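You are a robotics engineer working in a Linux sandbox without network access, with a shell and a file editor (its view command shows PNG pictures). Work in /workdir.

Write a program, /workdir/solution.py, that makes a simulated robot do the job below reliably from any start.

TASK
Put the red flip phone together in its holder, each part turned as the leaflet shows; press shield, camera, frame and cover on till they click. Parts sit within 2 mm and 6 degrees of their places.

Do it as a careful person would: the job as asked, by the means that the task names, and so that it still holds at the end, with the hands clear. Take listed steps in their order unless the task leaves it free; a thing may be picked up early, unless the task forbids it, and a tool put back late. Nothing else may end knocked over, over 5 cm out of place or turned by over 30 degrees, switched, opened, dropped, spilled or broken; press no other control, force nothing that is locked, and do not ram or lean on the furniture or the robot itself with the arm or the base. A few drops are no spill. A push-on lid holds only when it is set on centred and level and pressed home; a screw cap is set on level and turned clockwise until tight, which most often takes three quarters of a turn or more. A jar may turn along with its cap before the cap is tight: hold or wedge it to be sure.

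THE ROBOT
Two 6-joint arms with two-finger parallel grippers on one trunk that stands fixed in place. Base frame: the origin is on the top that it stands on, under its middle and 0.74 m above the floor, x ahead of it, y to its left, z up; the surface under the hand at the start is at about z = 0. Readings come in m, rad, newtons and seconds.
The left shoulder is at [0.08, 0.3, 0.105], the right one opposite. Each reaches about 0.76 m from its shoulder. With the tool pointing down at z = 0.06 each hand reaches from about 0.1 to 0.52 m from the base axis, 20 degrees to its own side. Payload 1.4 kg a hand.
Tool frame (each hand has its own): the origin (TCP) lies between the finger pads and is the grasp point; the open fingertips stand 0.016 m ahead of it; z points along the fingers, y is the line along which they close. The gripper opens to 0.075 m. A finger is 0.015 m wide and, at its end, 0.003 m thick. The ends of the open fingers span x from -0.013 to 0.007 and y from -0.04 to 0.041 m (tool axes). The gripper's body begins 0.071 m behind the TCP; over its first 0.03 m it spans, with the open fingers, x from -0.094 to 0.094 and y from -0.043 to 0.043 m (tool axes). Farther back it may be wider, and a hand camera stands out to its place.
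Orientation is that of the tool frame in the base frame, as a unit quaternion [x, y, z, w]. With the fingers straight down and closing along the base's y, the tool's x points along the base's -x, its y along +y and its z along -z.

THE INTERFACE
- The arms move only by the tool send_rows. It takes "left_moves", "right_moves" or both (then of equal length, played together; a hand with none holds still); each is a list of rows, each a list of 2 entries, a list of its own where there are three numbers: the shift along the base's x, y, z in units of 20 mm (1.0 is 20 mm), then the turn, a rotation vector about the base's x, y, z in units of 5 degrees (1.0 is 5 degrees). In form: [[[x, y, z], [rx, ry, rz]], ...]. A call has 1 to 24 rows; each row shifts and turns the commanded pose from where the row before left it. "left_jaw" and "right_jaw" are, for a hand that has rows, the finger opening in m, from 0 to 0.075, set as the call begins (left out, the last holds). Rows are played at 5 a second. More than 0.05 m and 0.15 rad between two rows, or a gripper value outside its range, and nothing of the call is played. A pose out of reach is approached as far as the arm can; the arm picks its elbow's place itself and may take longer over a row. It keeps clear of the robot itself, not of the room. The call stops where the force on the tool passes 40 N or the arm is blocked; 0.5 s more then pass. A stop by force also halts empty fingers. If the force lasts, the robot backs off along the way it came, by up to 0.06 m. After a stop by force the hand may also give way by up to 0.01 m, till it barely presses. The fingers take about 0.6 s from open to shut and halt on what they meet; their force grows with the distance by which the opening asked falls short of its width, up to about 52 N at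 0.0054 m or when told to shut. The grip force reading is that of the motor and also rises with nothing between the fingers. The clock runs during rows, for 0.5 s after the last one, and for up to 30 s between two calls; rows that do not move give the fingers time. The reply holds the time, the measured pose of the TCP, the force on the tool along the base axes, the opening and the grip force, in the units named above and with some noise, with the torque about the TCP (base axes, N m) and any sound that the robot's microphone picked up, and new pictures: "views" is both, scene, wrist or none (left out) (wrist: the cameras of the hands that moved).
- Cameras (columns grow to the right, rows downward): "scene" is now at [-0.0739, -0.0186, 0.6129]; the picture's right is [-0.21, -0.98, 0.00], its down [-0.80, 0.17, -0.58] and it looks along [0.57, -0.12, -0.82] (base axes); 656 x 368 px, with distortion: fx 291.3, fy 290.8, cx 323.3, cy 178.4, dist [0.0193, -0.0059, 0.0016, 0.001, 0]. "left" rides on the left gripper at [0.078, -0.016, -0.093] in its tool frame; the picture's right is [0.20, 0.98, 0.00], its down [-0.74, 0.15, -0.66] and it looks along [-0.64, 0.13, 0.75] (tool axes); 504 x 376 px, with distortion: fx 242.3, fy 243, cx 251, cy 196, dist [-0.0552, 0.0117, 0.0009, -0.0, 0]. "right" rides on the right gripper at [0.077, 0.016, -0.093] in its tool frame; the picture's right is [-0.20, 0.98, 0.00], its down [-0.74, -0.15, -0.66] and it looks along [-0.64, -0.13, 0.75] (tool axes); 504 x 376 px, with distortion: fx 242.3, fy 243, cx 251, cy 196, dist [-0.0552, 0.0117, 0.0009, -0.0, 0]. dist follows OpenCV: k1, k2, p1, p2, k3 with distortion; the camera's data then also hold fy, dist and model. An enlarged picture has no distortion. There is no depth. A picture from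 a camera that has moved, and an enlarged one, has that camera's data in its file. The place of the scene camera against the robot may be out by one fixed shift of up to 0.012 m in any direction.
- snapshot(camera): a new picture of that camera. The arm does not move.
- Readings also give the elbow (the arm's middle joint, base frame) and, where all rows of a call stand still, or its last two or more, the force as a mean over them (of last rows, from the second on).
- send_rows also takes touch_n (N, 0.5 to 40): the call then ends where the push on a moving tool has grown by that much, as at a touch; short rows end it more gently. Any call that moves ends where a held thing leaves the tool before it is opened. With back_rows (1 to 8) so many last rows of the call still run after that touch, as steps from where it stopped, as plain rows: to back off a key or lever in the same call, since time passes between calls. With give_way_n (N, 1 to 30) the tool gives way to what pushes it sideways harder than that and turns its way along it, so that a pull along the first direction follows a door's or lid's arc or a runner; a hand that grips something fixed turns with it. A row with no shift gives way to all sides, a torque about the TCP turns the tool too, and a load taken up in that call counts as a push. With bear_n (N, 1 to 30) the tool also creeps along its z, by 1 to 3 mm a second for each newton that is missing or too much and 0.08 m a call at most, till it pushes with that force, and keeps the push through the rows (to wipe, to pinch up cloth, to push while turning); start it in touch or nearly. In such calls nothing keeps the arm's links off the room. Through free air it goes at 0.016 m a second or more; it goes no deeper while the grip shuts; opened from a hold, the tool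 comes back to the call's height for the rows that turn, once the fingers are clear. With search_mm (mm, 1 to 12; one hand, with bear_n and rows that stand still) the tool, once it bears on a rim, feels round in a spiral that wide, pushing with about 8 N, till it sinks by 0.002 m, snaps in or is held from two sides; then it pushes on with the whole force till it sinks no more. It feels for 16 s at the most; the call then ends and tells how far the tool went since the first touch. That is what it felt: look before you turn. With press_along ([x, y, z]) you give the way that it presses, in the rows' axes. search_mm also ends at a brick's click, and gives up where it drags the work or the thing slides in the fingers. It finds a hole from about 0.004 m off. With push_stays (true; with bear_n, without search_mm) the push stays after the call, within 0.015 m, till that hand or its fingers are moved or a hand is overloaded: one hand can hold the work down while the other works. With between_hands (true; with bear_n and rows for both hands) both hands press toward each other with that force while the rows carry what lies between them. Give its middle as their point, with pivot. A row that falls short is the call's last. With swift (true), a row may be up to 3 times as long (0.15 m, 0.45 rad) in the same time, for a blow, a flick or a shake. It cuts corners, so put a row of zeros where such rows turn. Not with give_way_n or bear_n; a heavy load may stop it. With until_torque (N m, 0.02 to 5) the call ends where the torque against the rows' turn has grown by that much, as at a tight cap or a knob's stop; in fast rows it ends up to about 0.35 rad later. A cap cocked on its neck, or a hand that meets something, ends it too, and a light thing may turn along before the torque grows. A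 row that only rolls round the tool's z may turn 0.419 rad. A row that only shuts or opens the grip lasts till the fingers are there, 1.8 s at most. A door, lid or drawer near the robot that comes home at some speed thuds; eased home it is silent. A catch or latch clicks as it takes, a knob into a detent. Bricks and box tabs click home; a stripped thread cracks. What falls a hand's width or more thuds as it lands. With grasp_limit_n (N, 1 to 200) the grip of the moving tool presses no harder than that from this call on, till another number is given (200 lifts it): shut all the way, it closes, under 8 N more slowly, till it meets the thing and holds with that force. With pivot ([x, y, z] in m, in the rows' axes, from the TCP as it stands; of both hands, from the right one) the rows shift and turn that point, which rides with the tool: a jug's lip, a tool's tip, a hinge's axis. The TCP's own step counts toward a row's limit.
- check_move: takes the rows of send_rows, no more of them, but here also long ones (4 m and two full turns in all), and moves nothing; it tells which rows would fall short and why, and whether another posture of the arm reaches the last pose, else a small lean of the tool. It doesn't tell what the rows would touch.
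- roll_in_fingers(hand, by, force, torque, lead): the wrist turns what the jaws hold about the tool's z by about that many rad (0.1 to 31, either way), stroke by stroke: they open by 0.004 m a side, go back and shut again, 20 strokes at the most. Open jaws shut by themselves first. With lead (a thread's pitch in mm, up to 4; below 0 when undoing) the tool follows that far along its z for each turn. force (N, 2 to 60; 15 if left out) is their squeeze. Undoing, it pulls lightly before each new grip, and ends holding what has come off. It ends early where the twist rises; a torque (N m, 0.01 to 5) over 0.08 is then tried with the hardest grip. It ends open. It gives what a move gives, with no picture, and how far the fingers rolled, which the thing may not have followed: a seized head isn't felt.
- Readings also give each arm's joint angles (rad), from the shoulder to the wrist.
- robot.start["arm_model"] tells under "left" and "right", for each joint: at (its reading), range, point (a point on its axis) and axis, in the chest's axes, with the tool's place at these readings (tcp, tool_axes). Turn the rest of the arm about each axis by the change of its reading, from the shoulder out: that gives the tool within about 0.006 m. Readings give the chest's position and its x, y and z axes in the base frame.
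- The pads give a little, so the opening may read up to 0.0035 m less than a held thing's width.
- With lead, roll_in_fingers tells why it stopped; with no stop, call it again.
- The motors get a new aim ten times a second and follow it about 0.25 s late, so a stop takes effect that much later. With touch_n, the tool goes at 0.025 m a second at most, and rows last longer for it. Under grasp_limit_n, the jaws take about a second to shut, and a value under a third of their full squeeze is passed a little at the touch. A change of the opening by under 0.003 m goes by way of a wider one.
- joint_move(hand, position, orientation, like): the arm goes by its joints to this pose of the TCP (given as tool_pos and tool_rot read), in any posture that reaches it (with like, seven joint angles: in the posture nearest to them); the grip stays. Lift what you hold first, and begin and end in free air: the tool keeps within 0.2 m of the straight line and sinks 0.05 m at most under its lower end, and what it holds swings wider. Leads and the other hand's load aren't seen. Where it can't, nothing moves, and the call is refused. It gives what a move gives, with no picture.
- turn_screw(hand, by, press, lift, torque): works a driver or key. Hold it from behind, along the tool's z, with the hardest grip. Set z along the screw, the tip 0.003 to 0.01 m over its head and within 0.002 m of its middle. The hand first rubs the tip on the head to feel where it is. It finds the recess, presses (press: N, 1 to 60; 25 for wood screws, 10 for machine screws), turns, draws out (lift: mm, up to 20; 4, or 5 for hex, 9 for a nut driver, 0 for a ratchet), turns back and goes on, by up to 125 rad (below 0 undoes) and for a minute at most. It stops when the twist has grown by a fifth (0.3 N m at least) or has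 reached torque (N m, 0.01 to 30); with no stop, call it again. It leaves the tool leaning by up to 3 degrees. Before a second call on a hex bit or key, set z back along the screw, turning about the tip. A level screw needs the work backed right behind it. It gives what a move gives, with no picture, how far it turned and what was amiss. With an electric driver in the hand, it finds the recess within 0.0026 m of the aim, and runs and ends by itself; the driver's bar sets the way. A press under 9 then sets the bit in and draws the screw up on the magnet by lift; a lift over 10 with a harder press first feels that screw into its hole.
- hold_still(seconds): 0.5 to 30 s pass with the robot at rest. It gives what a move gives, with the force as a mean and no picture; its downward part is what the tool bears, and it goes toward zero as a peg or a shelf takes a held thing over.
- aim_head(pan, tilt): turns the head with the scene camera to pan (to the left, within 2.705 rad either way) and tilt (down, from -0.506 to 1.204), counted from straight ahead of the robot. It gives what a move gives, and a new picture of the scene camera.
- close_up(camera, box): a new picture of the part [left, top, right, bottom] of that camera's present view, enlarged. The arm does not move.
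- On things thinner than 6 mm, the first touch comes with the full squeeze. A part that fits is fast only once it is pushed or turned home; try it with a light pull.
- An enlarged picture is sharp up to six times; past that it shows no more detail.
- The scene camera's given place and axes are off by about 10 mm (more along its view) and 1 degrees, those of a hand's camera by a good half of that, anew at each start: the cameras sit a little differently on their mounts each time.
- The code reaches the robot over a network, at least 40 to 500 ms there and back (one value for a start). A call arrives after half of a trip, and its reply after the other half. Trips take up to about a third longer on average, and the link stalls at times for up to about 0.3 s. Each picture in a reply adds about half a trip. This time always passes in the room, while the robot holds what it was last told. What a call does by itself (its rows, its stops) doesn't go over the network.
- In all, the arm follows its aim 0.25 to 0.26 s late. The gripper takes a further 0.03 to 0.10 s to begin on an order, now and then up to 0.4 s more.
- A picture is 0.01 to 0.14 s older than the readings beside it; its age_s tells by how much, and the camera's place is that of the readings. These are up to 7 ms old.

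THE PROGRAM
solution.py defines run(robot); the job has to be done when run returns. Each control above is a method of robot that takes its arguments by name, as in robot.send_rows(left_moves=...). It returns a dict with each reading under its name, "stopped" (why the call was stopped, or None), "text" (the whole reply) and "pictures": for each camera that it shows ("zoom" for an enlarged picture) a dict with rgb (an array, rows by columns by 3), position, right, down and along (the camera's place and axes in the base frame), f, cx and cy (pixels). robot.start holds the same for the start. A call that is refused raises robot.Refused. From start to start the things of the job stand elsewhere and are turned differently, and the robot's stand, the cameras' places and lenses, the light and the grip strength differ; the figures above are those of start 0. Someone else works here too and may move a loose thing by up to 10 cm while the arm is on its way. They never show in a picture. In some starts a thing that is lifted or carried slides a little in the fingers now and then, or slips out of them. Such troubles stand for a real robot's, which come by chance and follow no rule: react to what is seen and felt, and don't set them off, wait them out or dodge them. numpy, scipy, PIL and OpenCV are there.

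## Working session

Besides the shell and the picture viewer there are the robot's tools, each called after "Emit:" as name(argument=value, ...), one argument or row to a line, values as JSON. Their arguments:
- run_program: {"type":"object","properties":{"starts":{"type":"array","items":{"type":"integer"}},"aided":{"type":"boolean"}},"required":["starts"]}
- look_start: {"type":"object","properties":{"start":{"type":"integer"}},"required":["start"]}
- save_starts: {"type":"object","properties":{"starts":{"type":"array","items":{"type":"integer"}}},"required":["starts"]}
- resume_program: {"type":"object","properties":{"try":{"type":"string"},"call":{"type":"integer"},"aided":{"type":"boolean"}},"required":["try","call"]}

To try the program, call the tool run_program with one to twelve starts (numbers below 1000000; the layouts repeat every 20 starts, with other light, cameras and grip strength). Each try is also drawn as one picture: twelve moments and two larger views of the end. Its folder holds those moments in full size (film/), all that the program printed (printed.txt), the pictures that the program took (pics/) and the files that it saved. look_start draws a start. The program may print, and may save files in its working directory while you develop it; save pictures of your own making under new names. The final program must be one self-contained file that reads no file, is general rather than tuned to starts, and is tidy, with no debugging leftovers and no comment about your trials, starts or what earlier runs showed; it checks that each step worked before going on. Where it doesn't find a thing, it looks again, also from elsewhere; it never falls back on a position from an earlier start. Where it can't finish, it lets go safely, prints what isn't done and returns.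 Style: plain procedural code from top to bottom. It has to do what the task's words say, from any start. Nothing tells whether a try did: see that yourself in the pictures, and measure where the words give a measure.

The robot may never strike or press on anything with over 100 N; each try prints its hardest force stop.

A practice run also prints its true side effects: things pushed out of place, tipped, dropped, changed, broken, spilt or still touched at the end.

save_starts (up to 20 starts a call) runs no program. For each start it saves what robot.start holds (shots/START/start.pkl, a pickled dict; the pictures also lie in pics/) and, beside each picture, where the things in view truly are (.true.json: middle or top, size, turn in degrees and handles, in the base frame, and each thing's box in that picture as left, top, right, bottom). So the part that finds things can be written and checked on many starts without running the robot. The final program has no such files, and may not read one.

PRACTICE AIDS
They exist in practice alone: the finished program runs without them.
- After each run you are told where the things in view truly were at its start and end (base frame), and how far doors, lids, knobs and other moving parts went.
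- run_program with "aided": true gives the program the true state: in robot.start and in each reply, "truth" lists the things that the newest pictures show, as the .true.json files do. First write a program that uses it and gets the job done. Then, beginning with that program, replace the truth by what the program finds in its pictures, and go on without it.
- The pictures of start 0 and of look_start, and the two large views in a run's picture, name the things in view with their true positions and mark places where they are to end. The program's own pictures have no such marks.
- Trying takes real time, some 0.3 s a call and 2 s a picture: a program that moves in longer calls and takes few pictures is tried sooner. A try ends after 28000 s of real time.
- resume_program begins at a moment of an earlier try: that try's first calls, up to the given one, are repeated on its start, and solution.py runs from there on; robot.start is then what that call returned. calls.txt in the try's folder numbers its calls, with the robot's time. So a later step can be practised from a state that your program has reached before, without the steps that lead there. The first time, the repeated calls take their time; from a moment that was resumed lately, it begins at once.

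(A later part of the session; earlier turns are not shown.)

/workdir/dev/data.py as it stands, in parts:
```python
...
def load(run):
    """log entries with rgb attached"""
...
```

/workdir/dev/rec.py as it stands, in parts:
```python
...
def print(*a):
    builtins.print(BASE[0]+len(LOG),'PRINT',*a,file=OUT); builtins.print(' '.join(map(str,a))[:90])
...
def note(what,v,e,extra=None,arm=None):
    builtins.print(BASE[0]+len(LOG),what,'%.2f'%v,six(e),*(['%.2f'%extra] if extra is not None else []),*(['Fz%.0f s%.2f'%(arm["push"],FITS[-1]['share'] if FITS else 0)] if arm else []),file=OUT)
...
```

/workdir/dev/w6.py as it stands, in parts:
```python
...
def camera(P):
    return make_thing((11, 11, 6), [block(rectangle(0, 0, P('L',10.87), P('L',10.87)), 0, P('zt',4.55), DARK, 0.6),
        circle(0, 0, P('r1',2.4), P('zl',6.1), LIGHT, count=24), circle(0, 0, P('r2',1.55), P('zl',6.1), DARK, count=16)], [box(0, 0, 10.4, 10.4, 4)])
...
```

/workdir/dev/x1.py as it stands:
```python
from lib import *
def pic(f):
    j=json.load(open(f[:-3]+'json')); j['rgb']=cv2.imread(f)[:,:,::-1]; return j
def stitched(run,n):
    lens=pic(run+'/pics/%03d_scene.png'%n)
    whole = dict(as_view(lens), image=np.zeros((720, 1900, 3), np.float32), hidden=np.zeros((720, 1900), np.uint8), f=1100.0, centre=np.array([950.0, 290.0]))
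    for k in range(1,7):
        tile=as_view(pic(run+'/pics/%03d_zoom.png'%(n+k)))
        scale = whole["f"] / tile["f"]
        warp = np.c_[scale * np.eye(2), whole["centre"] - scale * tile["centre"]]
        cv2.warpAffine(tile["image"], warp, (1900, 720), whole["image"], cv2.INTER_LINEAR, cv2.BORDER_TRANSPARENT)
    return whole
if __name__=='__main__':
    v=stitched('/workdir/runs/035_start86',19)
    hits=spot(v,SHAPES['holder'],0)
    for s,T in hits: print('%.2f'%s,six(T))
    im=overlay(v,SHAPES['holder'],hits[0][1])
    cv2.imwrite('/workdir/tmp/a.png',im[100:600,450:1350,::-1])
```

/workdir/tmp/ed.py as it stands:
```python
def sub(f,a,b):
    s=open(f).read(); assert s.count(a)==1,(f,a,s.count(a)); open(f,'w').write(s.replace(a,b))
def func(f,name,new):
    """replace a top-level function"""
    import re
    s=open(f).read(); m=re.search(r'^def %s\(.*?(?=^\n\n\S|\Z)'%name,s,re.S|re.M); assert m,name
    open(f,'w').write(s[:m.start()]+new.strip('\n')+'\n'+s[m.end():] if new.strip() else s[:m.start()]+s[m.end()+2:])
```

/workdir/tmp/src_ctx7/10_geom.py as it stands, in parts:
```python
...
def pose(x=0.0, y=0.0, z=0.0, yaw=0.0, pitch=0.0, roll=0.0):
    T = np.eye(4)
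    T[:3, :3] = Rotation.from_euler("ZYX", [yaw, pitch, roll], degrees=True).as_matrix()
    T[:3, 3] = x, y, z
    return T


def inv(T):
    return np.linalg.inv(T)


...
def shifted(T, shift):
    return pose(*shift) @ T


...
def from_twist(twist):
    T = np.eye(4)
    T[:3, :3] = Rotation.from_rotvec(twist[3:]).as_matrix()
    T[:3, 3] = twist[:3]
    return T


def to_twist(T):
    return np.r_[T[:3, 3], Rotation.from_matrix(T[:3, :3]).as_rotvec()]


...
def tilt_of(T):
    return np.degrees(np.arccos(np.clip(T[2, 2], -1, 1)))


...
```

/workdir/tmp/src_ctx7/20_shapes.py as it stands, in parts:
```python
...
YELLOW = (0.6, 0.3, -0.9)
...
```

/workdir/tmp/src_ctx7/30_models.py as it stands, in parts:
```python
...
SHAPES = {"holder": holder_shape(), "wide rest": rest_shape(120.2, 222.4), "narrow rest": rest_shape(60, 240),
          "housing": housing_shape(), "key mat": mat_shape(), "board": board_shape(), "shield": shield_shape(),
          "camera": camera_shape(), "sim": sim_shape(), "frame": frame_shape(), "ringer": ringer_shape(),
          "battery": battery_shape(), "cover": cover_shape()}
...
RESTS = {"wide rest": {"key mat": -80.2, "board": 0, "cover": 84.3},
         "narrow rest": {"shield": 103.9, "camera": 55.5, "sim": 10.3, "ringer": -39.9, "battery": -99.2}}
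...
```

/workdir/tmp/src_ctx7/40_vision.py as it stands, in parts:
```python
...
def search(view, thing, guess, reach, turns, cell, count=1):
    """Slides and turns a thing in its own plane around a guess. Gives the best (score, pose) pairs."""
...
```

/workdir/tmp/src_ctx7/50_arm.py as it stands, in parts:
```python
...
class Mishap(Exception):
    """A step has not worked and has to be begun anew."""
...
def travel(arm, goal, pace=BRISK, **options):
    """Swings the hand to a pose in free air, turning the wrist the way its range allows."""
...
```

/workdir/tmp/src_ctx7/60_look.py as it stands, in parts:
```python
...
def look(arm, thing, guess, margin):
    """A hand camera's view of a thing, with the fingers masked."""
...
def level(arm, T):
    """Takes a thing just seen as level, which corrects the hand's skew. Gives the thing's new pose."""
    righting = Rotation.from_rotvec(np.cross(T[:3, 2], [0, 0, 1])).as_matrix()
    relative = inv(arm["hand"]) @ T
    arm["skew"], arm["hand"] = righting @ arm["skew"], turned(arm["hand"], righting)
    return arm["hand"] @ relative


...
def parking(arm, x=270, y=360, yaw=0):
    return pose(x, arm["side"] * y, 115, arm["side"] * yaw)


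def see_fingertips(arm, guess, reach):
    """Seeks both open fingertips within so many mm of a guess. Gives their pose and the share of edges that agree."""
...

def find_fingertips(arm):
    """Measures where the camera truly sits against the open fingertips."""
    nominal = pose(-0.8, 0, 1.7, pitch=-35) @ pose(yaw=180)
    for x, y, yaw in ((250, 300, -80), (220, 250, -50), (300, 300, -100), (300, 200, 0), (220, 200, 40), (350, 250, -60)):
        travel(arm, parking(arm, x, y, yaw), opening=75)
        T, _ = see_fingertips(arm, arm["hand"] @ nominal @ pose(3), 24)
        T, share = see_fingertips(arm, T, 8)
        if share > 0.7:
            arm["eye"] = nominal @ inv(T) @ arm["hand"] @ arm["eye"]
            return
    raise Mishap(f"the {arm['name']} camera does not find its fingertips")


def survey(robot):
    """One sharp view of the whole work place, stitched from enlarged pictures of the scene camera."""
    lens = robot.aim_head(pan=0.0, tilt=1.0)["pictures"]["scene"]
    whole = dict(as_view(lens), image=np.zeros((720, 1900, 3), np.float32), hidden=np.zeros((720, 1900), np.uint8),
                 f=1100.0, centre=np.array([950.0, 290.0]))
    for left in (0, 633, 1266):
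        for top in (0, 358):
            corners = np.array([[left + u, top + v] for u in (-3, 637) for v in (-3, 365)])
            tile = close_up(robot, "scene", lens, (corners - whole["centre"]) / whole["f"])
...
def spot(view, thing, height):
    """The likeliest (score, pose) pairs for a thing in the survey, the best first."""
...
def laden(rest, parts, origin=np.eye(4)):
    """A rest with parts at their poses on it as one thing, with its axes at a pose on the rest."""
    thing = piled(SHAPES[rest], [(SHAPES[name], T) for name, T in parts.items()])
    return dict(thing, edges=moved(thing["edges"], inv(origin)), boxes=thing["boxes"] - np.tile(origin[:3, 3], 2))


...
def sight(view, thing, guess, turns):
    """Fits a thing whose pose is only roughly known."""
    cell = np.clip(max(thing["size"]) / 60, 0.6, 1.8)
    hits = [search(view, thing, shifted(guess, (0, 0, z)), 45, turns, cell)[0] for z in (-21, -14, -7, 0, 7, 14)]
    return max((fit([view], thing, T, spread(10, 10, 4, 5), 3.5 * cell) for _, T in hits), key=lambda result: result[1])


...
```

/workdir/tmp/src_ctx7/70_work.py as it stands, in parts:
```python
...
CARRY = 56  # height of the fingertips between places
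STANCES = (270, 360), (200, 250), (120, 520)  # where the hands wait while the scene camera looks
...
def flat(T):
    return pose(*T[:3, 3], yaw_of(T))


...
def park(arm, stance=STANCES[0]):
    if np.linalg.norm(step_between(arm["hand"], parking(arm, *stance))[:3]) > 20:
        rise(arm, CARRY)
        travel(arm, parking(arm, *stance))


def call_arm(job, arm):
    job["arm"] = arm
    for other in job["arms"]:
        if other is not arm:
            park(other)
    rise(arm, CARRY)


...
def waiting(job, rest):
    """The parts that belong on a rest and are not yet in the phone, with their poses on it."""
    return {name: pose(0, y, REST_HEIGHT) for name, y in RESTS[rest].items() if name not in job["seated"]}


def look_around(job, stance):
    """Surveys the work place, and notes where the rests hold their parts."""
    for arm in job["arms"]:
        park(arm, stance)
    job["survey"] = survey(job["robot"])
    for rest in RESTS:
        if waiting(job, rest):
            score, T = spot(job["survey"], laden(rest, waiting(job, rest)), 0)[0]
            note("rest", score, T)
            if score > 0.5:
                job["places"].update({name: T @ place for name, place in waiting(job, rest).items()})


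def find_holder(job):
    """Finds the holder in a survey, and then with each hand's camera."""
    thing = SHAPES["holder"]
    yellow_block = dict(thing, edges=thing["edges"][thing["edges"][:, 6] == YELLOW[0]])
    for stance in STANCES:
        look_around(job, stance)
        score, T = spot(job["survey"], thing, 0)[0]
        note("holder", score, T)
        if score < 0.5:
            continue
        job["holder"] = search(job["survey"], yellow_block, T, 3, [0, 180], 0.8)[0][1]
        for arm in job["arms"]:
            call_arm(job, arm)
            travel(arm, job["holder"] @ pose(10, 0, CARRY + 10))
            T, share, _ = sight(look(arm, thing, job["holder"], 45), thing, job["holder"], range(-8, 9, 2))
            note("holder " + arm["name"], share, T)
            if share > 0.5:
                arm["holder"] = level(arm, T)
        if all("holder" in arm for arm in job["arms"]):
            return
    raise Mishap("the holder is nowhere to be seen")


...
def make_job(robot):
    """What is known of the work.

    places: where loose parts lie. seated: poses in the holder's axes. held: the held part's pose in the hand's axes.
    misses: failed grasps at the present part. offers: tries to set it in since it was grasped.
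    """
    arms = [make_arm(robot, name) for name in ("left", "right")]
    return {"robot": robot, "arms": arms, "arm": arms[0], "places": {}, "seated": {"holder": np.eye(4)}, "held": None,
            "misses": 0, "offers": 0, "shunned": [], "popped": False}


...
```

View /workdir/tmp/a.png

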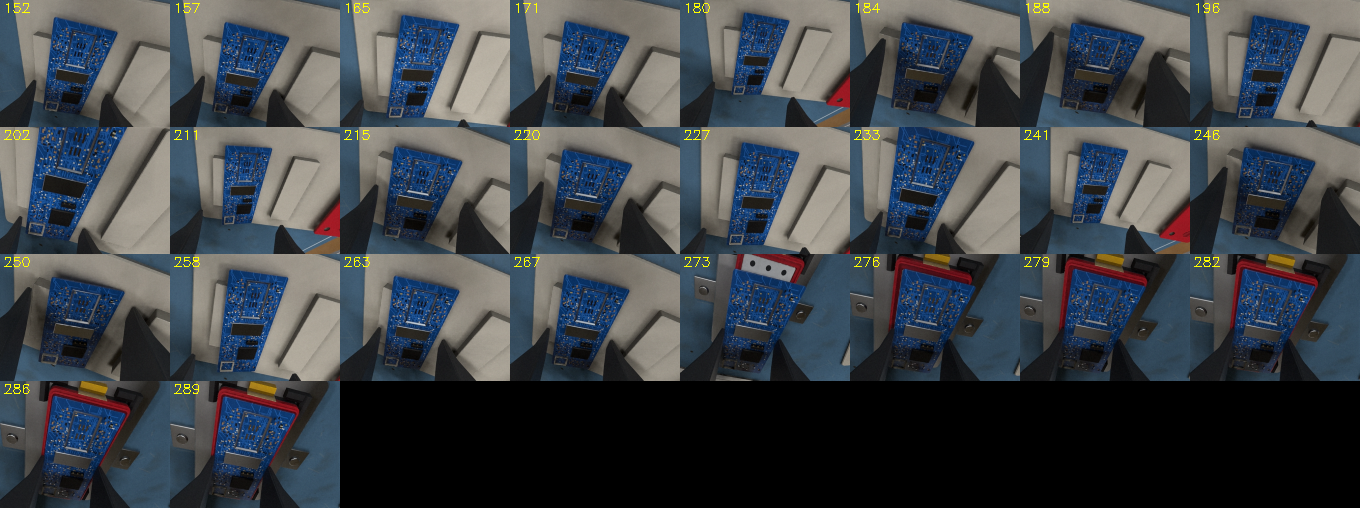

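```bash
cd /workdir/dev && cat > x6.py <<'E'
from x1 import *
import time
V=[]
for r in sorted(glob.glob('/workdir/runs/035*')):
    n=sorted(int(os.path.basename(f).split('_')[0]) for f in glob.glob(r+'/pics/*scene.png'))[1]; V.append((r[-2:],stitched(r,n)))
for r in sorted(glob.glob('/workdir/runs/034*')):
    v=pickle.load(open(r+'/survey0.pkl','rb')); v['image']=cv2.imread(r+'/survey0.jpg')[:,:,::-1].astype(np.float32); v['hidden']=np.zeros(v['image'].shape[:2],np.uint8); V.append((r[-2:],v))
th=SHAPES['holder']
for r,v in V[int(sys.argv[1])::2]:
    t=time.time(); h=spot(v,th,0); t=time.time()-t
    T,share,_=sight(v,th,h[0][1],[-2,0,2])
    ray=T[:3,3]-v['camera'][:3,3]; w=dict(v,camera=shifted(v['camera'],-ray*T[2,3]/ray[2]))
    s=''
    for name,z in (('holder',0),('wide rest',0),('narrow rest',0),('frame',6),('housing',6)):
        g=laden(name,{n:pose(0,y,13) for n,y in RESTS[name].items()}) if 'rest' in name else SHAPES[name]
        a=spot(v,g,z); b=spot(w,g,z); s+=' %s %.2f>%.2f(%.2f)'%(name[:3],a[0][0],b[0][0],b[1][0])
    print(r,'%.1fs share %.2f z %.1f tilt %.1f'%(t,share,T[2,3],tilt_of(T)),s,flush=True)
E
export OMP_NUM_THREADS=1; (python3 x6.py 0 > ../tmp/o0 &  python3 x6.py 1 > ../tmp/o1; wait); sort ../tmp/o0 ../tmp/o1
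```

```text
60 2.3s share 0.88 z -2.2 tilt 0.8  hol 0.83>0.83(0.36) wid 0.73>0.76(0.26) nar 0.78>0.79(0.31) fra 0.80>0.80(0.50) hou 0.71>0.70(0.42)
61 2.6s share 0.89 z 22.7 tilt 0.2  hol 0.62>0.83(0.34) wid 0.61>0.79(0.23) nar 0.68>0.77(0.37) fra 0.77>0.77(0.48) hou 0.70>0.71(0.70)
64 1.6s share 0.91 z -0.6 tilt 1.1  hol 0.77>0.78(0.32) wid 0.76>0.76(0.28) nar 0.78>0.78(0.77) fra 0.77>0.77(0.75) hou 0.67>0.67(0.67)
65 1.7s share 0.86 z 2.3 tilt 0.2  hol 0.82>0.82(0.81) wid 0.80>0.77(0.25) nar 0.76>0.74(0.28) fra 0.77>0.76(0.48) hou 0.71>0.70(0.41)
66 2.5s share 0.93 z 7.0 tilt 0.0  hol 0.82>0.83(0.35) wid 0.79>0.82(0.34) nar 0.78>0.78(0.30) fra 0.81>0.80(0.51) hou 0.73>0.71(0.42)
67 2.8s share 0.91 z 0.1 tilt 1.1  hol 0.83>0.83(0.36) wid 0.76>0.76(0.30) nar 0.76>0.76(0.32) fra 0.78>0.78(0.50) hou 0.70>0.70(0.41)
68 1.8s share 0.90 z 2.5 tilt 0.9  hol 0.81>0.82(0.33) wid 0.82>0.82(0.34) nar 0.79>0.78(0.42) fra 0.71>0.69(0.49) hou 0.69>0.68(0.68)
71 2.0s share 0.89 z 9.6 tilt 0.8  hol 0.83>0.84(0.30) wid 0.77>0.83(0.30) nar 0.77>0.76(0.41) fra 0.77>0.72(0.50) hou 0.69>0.69(0.41)
72 2.4s share 0.90 z 18.6 tilt 0.9  hol 0.69>0.84(0.38) wid 0.59>0.79(0.28) nar 0.77>0.77(0.37) fra 0.83>0.74(0.50) hou 0.67>0.69(0.47)
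75 2.4s share 0.88 z -0.6 tilt 1.2  hol 0.77>0.77(0.36) wid 0.74>0.74(0.74) nar 0.79>0.79(0.29) fra 0.80>0.80(0.49) hou 0.68>0.68(0.39)
78 2.1s share 0.88 z 3.7 tilt 1.2  hol 0.82>0.81(0.36) wid 0.77>0.79(0.29) nar 0.79>0.80(0.30) fra 0.76>0.75(0.50) hou 0.71>0.70(0.41)
79 2.5s share 0.91 z 12.9 tilt 0.8  hol 0.78>0.84(0.26) wid 0.82>0.80(0.80) nar 0.69>0.76(0.76) fra 0.81>0.80(0.48) hou 0.70>0.69(0.41)
80 2.8s share 0.92 z 21.8 tilt 1.0  hol 0.64>0.85(0.38) wid 0.52>0.81(0.28) nar 0.74>0.76(0.29) fra 0.78>0.79(0.49) hou 0.68>0.73(0.39)
81 2.7s share 0.92 z 6.6 tilt 0.2  hol 0.84>0.84(0.33) wid 0.80>0.81(0.30) nar 0.79>0.80(0.71) fra 0.80>0.78(0.49) hou 0.71>0.70(0.44)
82 2.0s share 0.96 z 22.4 tilt 0.7  hol 0.66>0.87(0.36) wid 0.58>0.84(0.38) nar 0.70>0.76(0.31) fra 0.73>0.70(0.52) hou 0.72>0.71(0.39)
83 2.5s share 0.91 z 13.7 tilt 0.3  hol 0.80>0.87(0.36) wid 0.75>0.80(0.33) nar 0.73>0.79(0.30) fra 0.85>0.83(0.53) hou 0.72>0.69(0.40)
84 2.5s share 0.91 z -4.8 tilt 1.1  hol 0.77>0.81(0.33) wid 0.80>0.79(0.77) nar 0.75>0.78(0.78) fra 0.67>0.71(0.70) hou 0.67>0.68(0.68)
85 1.7s share 0.92 z 19.4 tilt 0.4  hol 0.66>0.82(0.81) wid 0.63>0.79(0.22) nar 0.67>0.77(0.28) fra 0.79>0.77(0.47) hou 0.69>0.71(0.41)
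86 2.2s share 0.97 z 35.6 tilt 0.2  hol 0.48>0.85(0.36) wid 0.45>0.79(0.28) nar 0.57>0.79(0.31) fra 0.70>0.81(0.50) hou 0.66>0.72(0.41)
87 2.2s share 0.91 z 16.7 tilt 0.5  hol 0.77>0.83(0.36) wid 0.66>0.80(0.37) nar 0.76>0.76(0.27) fra 0.81>0.79(0.48) hou 0.69>0.70(0.40)
88 2.5s share 0.91 z -0.8 tilt 0.3  hol 0.82>0.82(0.32) wid 0.84>0.84(0.33) nar 0.79>0.79(0.67) fra 0.77>0.76(0.49) hou 0.70>0.69(0.49)
89 1.5s share 0.89 z 10.9 tilt 0.2  hol 0.78>0.82(0.42) wid 0.80>0.80(0.23) nar 0.76>0.75(0.27) fra 0.82>0.81(0.49) hou 0.69>0.71(0.41)
```

```bash
cd /workdir && cat tmp/ed.py && cat > tmp/p1.py <<'E'
import sys; sys.path.insert(0,'/workdir/tmp')
from ed import *
func('src/60_look.py','find_fingertips','''def find_fingertips(arm):
    """Measures where the camera truly sits against the open fingertips.

    What lies behind them can mislead, so they are looked at in several places, till three results agree.
    """
    nominal, found = pose(-0.8, 0, 1.7, pitch=-35) @ pose(yaw=180), np.zeros((0, 6))
    for x, y, yaw in ((300, 300, -40), (250, 300, -80), (220, 250, -50), (300, 300, -100), (350, 250, -60),
                      (300, 200, 0), (220, 200, 40), (240, 150, -20), (200, 400, -60)):
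        travel(arm, parking(arm, x, y, yaw), opening=75)
        T, _ = see_fingertips(arm, arm["hand"] @ nominal @ pose(3), 24)
        T, share = see_fingertips(arm, T, 8)
        note("tips", share, inv(arm["hand"] @ nominal) @ T)
        if share > 0.65:
            found = np.vstack([found, to_twist(inv(arm["hand"] @ nominal) @ T)])
            for result in found:
                alike = found[np.linalg.norm((found - result)[:, :3], axis=1) < 0.6]
                if len(alike) >= 3:
                    arm["eye"] = nominal @ inv(nominal @ from_twist(np.median(alike, 0))) @ arm["eye"]
                    return
    raise Mishap(f"the {arm['name']} camera does not find its fingertips")
''')
func('src/70_work.py','look_around','''def spot_holder(job, view):
    """Seeks the empty holder in a survey. Its size there tells how far the scene camera's given place is off."""
    thing = SHAPES["holder"]
    yellow_block = dict(thing, edges=thing["edges"][thing["edges"][:, 6] == YELLOW[0]])
    _, T = max((spot(view, thing, height)[0] for height in (-20, 5, 30)), key=lambda hit: hit[0])
    T, share, _ = sight(view, thing, T, [-2, 0, 2])
    note("holder", share, T)
    if share > 0.55:
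        T = search(view, yellow_block, flat(T), 3, [0, 180], 0.8)[0][1]
        ray = (T - view["camera"])[:3, 3]
        job["scene_shift"] = -ray * T[2, 3] / ray[2]
        job["holder"] = shifted(T, job["scene_shift"])


def look_around(job, stance):
    """Surveys the work place, and notes where the rests hold their parts."""
    for arm in job["arms"]:
        park(arm, stance)
    view = survey(job["robot"])
    if job["holder"] is None:
        spot_holder(job, view)
    job["survey"] = dict(view, camera=shifted(view["camera"], job["scene_shift"]))
    for rest in RESTS:
        if waiting(job, rest):
            score, T = spot(job["survey"], laden(rest, waiting(job, rest)), 0)[0]
            note("rest", score, T)
            if score > 0.5:
                job["places"].update({name: T @ place for name, place in waiting(job, rest).items()})
''')
func('src/70_work.py','find_holder','''def find_holder(job):
    """Finds the holder in a survey, and then with each hand's camera."""
    thing = SHAPES["holder"]
    for stance in STANCES:
        job["holder"] = None
        look_around(job, stance)
        if job["holder"] is None:
            continue
        for arm in job["arms"]:
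            call_arm(job, arm)
            travel(arm, job["holder"] @ pose(10, 0, CARRY + 10))
            T, share, _ = sight(look(arm, thing, job["holder"], 45), thing, job["holder"], range(-8, 9, 2))
            note("holder " + arm["name"], share, T)
            if share > 0.5:
                arm["holder"] = level(arm, T)
        if all("holder" in arm for arm in job["arms"]):
            return
    raise Mishap("the holder is nowhere to be seen")
''')
sub('src/70_work.py','''"misses": 0, "offers": 0, "shunned": [], "popped": False}''','''"holder": None, "scene_shift": np.zeros(3), "misses": 0, "offers": 0, "shunned": [], "popped": False}''')
E
python3 tmp/p1.py; cd dev; cat part.sh; python3 grips.py 034 sim; for r in 64 79; do echo; sh part.sh ../runs/034_start$r camera | head -32; done
```

```text
def sub(f,a,b):
    s=open(f).read(); assert s.count(a)==1,(f,a,s.count(a)); open(f,'w').write(s.replace(a,b))
def func(f,name,new):
    """replace a top-level function"""
    import re
    s=open(f).read(); m=re.search(r'^def %s\(.*?(?=^\n\n\S|\Z)'%name,s,re.S|re.M); assert m,name
    open(f,'w').write(s[:m.start()]+new.strip('\n')+'\n'+s[m.end():] if new.strip() else s[:m.start()]+s[m.end()+2:])
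#!/bin/sh
# part.sh run previous-part [max lines]
awk -v p="== done $2" 'f{print} f&&/== done/{exit} index($0,p){f=1}' /workdir/runs/$1/out.txt | sed -E 's/([0-9]\.[0-9])[0-9]/\1/g' | cut -c1-100
sim  60  250 w14.6 shut x-3.5 y-0.9 z-2.4 p-6 dz-1.7 Fz2 | raw 0.95 dx0.2 y0.1 dz-0.9 r1.1 dp1.2
sim  61  330 w14.5 shut x-4.0 y-1.6 z-2.3 p-4 dz-1.9 Fz1 | raw 1.00 dx-0.6 y0.3 dz-1.0 r3.4 dp1.0
sim  64  290 w10.9 shut x-3.5 y0.0 z-1.0 p-4 dz-0.6 Fz2
sim  65  318 w14.5 shut x-3.0 y0.2 z-2.5 p-4 dz-1.6 Fz0 | raw 0.87 dx-1.2 y-0.1 dz-0.9 r-1.5 dp1.4
sim  66  307 w14.4 shut x-3.5 y-0.7 z-1.6 p-12 dz-1.0 Fz2 | raw 1.00 dx-0.4 y0.2 dz-0.3 r3.1 dp0.5
sim  67  330 w14.4 shut x-3.6 y-0.0 z-1.7 p-6 dz-1.7 Fz0 | raw 0.93 dx-1.6 y0.6 dz-1.8 r6.5 dp0.8
sim  68  330 w14.7 shut x-2.1 y0.7 z-1.2 p-12 dz-0.6 Fz0 | raw 1.00 dx-0.3 y0.1 dz-0.5 r-0.5 dp0.8
sim  71  247 w14.9 shut x-4.0 y-0.2 z-3.3 p-4 dz-2.9 Fz3 | raw 0.91 dx-0.7 y0.2 dz-0.8 r2.8 dp1.8
sim  72  337 w14.8 shut x-3.3 y-0.9 z-2.2 p-14 dz-1.2 Fz3 | raw 1.00 dx-0.4 y0.1 dz-0.1 r2.9 dp1.4
sim  75  314 w14.5 shut x-4.0 y-1.2 z-2.7 p-12 dz-2.1 Fz2 | raw 0.99 dx-0.6 y0.4 dz-0.9 r4.1 dp1.6
sim  78  264 w14.3 shut x-1.7 y1.1 z-1.4 p-4 dz-1.4 Fz-0 | raw 0.88 dx-3.3 y0.7 dz-2.3 r8.6 dp2.9
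sim  79  311 w14.6 shut x-4.4 y0.1 z-2.4 p-4 dz-2.0 Fz4 | raw 0.95 dx-0.3 y-0.0 dz-0.4 r-0.8 dp1.3
sim  79  420 w10.1 shut x-3.6 y-3.8 z-0.2 p-4 dz-0.6 Fz5

282 on rest 0.9 [0.0 0.0 -0.0 | 0.0 -0.0 -0.0] 0.9
282 grasp right 0.0 [-4.0 0.0 -1.4 | 0.0 -4.0 0.0]
283 pick 6.4 [17.1 1.6 -32.1 | -1.5 -0.3 3.5] Fz-2 s0.9
285 pick 6.4 [-0.9 -1.5 -3.8 | -1.0 -0.0 0.6] Fz1 s0.9
285 pick -0.5 [-0.9 -1.5 -10.7 | -1.0 -0.0 0.6] Fz1 s0.9
287 pick -0.5 [-0.6 -0.9 -0.1 | -0.3 0.2 0.1] Fz1 s0.9
289 pick -0.5 [-0.0 -0.7 -0.0 | -0.2 0.0 0.1] Fz2 s0.9
290 shut 10.9 [-3.5 0.0 -1.0 | 0.1 -4.0 -0.0] -0.6 Fz2 s0.9
290 PRINT sim: the fingers have not shut on the sim
295 on rest 0.2 [-3.7 -3.1 -0.0 | 0.0 0.0 -0.5] 0.9
295 alone 0.5 [438.5 -159.6 2.7 | -0.1 -0.9 -12.8]
296 closer 0.5 [438.2 -159.5 3.2 | 0.3 -0.8 -12.6]
304 rest 0.8 [372.0 276.0 0.0 | 0.0 0.0 17.5]
304 rest 0.7 [425.7 -156.6 0.0 | 0.0 0.0 -16.0]
304 lead 0.4 [423.0 -159.9 6.0 | 0.0 0.0 -17.0]
304 lead 0.4 [401.4 42.8 6.0 | 0.0 0.0 -88.5]
313 rest 0.4 [372.0 276.0 0.0 | 0.0 0.0 17.5]
313 rest 0.6 [425.2 -155.9 0.0 | 0.0 0.0 -15.5]
313 lead 0.4 [423.3 -160.2 6.0 | 0.0 0.0 -17.0]
313 lead 0.4 [452.1 -57.9 6.0 | 0.0 0.0 -20.0]
322 rest 0.8 [372.0 276.0 0.0 | 0.0 0.0 17.5]
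322 rest 0.7 [425.7 -156.6 0.0 | 0.0 0.0 -16.0]
322 lead 0.4 [423.3 -160.2 6.0 | 0.0 0.0 -17.0]
322 lead 0.4 [452.1 -57.9 6.0 | 0.0 0.0 -20.0]
322 PRINT sim: the sim is not to be found within reach
327 on rest 0.2 [-4.2 -3.1 -0.0 | -0.0 0.0 -0.2] 0.9
327 alone 0.5 [437.2 -160.1 4.5 | 2.2 -7.8 -11.4]
328 closer 0.5 [437.8 -160.2 4.1 | 1.5 -5.5 -11.8]
336 rest 0.8 [372.0 276.0 0.0 | 0.0 0.0 17.5]
336 rest 0.7 [425.7 -156.6 0.0 | 0.0 0.0 -16.0]
336 lead 0.4 [422.6 -159.9 6.0 | 0.0 0.0 -17.0]
336 lead 0.4 [298.2 330.0 6.0 | 0.0 0.0 110.0]

299 on rest 1.0 [0.0 0.0 0.0 | -0.0 -0.0 -0.0] 0.8
299 grasp right 0.0 [-4.0 0.0 -1.4 | 0.0 -4.0 0.0]
300 pick 6.4 [5.9 36.2 -39.4 | 0.9 1.7 3.4] Fz0 s1.0
302 pick 6.4 [2.3 -1.9 -2.1 | -0.0 0.2 -0.0] Fz2 s0.9
302 pick -0.5 [2.3 -1.9 -9.0 | -0.0 0.2 -0.0] Fz2 s0.9
304 pick -0.5 [1.5 -0.6 0.4 | -0.1 0.1 0.2] Fz2 s0.9
306 pick -0.5 [0.4 -1.6 0.5 | 0.1 0.1 -0.0] Fz2 s0.9
308 pick -0.5 [0.0 -1.1 -0.5 | -0.2 0.2 0.0] Fz2 s0.9
310 pick -0.5 [-0.4 -0.1 -0.1 | -0.1 0.1 0.1] Fz1 s0.9
311 shut 14.6 [-4.3 0.1 -2.3 | -0.1 -3.9 -0.0] -2.0 Fz4 s0.9
313 raw 0.9 [-4.6 -0.0 -2.8 | -0.9 -2.7 -0.8] 14.6
315 raw 1.0 [-4.6 -0.0 -2.7 | -1.0 -2.9 -0.7] 14.6
316 set 4.9 [-1.7 -0.9 36.5 | -0.4 1.4 0.4] 1.8 Fz0 s0.7
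318 raw 1.0 [-4.6 -0.0 -2.7 | -0.9 -3.0 -0.7] 14.6
319 set 4.9 [-0.2 -1.3 15.9 | -0.0 0.7 -0.4] 1.3 Fz2 s0.7
321 raw 0.9 [-4.6 -0.0 -2.7 | -1.0 -3.1 -0.7] 14.6
322 set 4.9 [-0.0 -0.6 3.8 | -0.0 0.4 -0.5] 0.7 Fz2 s0.7
324 raw 0.9 [-4.6 -0.0 -2.7 | -1.0 -3.1 -0.6] 14.6
325 set 4.9 [0.3 0.6 3.9 | -0.3 0.2 -0.7] 0.8 Fz1 s0.7
327 raw 0.9 [-4.6 -0.0 -2.7 | -1.0 -2.6 -0.6] 14.6
328 set 5.0 [-1.1 0.6 4.1 | -0.2 -0.5 -0.2] 1.1 Fz8 s0.8
330 raw 0.9 [-4.6 -0.0 -2.7 | -1.0 -3.0 -0.6] 14.6
331 set 4.9 [0.1 0.6 3.9 | 0.0 0.2 -0.3] 0.7 Fz12 s0.7
333 raw 0.9 [-4.6 -0.0 -2.7 | -0.9 -3.1 -0.6] 14.6
334 set 4.9 [-0.2 -0.1 5.5 | 0.0 0.2 -0.2] 0.2 Fz2 s0.7
342 result 0.9 [0.5 2.5 0.9 | 6.0 0.9 -6.4] 4.0
343 touch 9.0 [2.8 -1.3 -20.0 | 1.3 -15.0 -1.1] Fz-2 s0.9
345 touch 9.0 [1.9 -2.2 -1.9 | -1.1 -0.4 -0.3] Fz2 s0.8
347 touch 1.5 [1.2 -0.8 -0.0 | -0.6 -0.3 0.0] Fz2 s0.7
347 nudge 0.0 [-6.5 -8.5 0.0 | 0.0 0.0 0.0] Fz2 s0.7
348 slid 0.0 [0.2 -5.1 -1.8 | 0.4 -1.4 -0.2] Fz4 s0.7
355 result 0.9 [0.6 2.2 0.8 | 6.0 0.8 -6.4] 3.7
```

```bash
cd /workdir/dev && ls ../runs | awk -F_ '{print $1}' | uniq -c | tr '\n' ' '; cat grips.py; cat e10.py t10.py
```

```text
      1 002       1 003       1 004       1 005       1 006       1 007       1 008       1 009       3 010       2 011       1 012       1 013       1 014       2 015       1 016       2 017       1 018       4 019       4 020       3 021       1 022      10 023      10 024       2 025       2 026       2 027       2 028       2 029       2 030       1 031       2 032       2 033      12 034      10 035 import sys,glob,re,numpy as np
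R={}
for d in sorted(glob.glob('/workdir/runs/%s_*'%sys.argv[1]),key=lambda d:int(d.split('start')[-1])):
    L=open(d+'/out.txt').read().split('\n'); names=['hou','key','boa','shi','cam','sim','fra','rin','bat','cov']; k=0
    num=lambda l:[float(x) for x in re.findall(r'-?\d+\.\d+',l)]
    for i,l in enumerate(L):
        if '== done' in l: k+=1
        if ' shut ' in l and 'PRINT' not in l:
            s=num(l); r=[m for m in L[i+1:i+3] if ' raw ' in m]; h=[m for m in L[i+1:i+4] if ' held ' in m and 'thing' not in m]
            t='%s %3s %4s w%.1f shut x%.1f y%.1f z%.1f p%.0f dz%.1f %s'%(names[k],d.split('start')[-1],l.split()[0],s[0],*s[1:4],s[5],s[7],l.split()[-2])
            if r: r=num(r[0]); t+=' | raw %.2f dx%.1f y%.1f dz%.1f r%.1f dp%.1f'%(r[0],r[1]-s[1],r[2],r[3]-s[3],r[4]-s[4],r[5]-s[5])
            if h: t+=' | z%.1f'%num(h[0])[3]
            R.setdefault(k,[]).append(t)
for k in sorted(R):
    if len(sys.argv)<3 or R[k][0][:3] in sys.argv[2:]: print('\n'.join(R[k]))
def run(robot):
    robot=Rec(robot)
    try:
        job=make_job(robot); arm=job['arms'][1]; find_fingertips(arm); look_around(job,STANCES[0])
        name='sim'; thing=SHAPES[name]; width=15
        grasp=choose_grasp([arm],name,[job['places'][name]])[1]
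        guess=job['places'][name]
        travel(arm, at_height(flat(guess) @ grasp, CARRY-15), opening=width+18)
        T,ground=recognise(job,arm,name,guess); job['places'][name]=T; bias=np.zeros(3)
        ground=dict(ground,edges=ground['edges'][ground['edges'][:,10]!=3])
        def measure(tag,before):
            T=job['places'][name]; view=look(arm,thing,T,7)
            S,share,_=track([view],thing,T,spread(2,1,10,6))
            note(tag,arm['opening'],inv(T)@S,robot.last['right_finger_force']); note('  move',share,step_between(before,arm['hand']))
            return S
        for cycle in range(36):
            v=0
            steer(job, arm, name, ground, pose(y=1.8*(cycle>0),z=0.6) @ grasp, [1.5, 1.2, 0.8, 0.9, 1, 1.5], bias)
            before=arm['hand']
            try: send(arm, [STILL] * 5, width - 2, grasp_limit_n=2)
            except Mishap as e: print('stop',arm['opening'])
            note('TEST%d'%v,arm['opening'],STILL,0); note('  move',0,STILL)
            S=measure('THEN',before)
            if not 14<arm['opening']<16:
                send(arm,[STILL]*3,width+18); settle(arm,upward(3)); job['places'][name]=see_lying(arm,name,job['places'][name],ground)
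                S=measure('AFTER',before); print('after',FITS[-1]['share'],six(inv(job['places'][name])@S))
                if FITS[-1]['share']<0.6: break
                continue
            send(arm, [STILL] * 2, width - 5, grasp_limit_n=6); S=measure('SECOND',before)
            held=inv(arm['hand'])@S
            for k in range(5):
                e=apply(job['places'][name],[0,1.8,0.6])-(arm['hand']@held)[:3,3]
                if k and np.abs(e[:2]).max()<0.8: break
                if k: correct(arm,np.r_[e,0,0,0])
                else: settle(arm,np.r_[e+[0,0,-4],0,0,0])
                job['places'][name]=see_lying(arm,name,job['places'][name],ground)
            send(arm,[STILL]*3,width+18); settle(arm,upward(3)); job['places'][name]=see_lying(arm,name,job['places'][name],ground)
    except Exception: traceback.print_exc(file=OUT)
    save()
import glob,re,sys,numpy as np
num=lambda l:[float(x) for x in re.findall(r'-?\d+\.\d+',l)]
for d in sorted(glob.glob('/workdir/runs/%s_*'%sys.argv[1])):
    L=open(d+'/out.txt').read().split('\n'); R={}
    for i,l in enumerate(L):
        if 'PRINT' in l or 'Mishap' in l: print(l[:100])
        if 'TEST' in l and 'THEN' in L[i+2]:
            p,a,t,b=num(L[i-1]),num(L[i+1]),num(L[i+2]),num(L[i+3]); z=p[0]-p[3]
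            R.setdefault(l.split()[1],[]).append('%.1f r%.0f w%.1f F%.0f'%(z+a[3]+b[3]-t[3],t[4],t[0],t[7]))
    for k in sorted(R): print(d[-2:],k,' | '.join(R[k]))
--
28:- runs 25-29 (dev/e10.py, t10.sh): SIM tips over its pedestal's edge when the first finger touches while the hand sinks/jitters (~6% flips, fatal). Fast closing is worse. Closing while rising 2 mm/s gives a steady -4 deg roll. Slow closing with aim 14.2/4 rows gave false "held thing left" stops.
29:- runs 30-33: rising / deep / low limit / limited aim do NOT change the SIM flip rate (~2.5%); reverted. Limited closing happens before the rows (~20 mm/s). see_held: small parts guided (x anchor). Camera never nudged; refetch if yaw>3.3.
```

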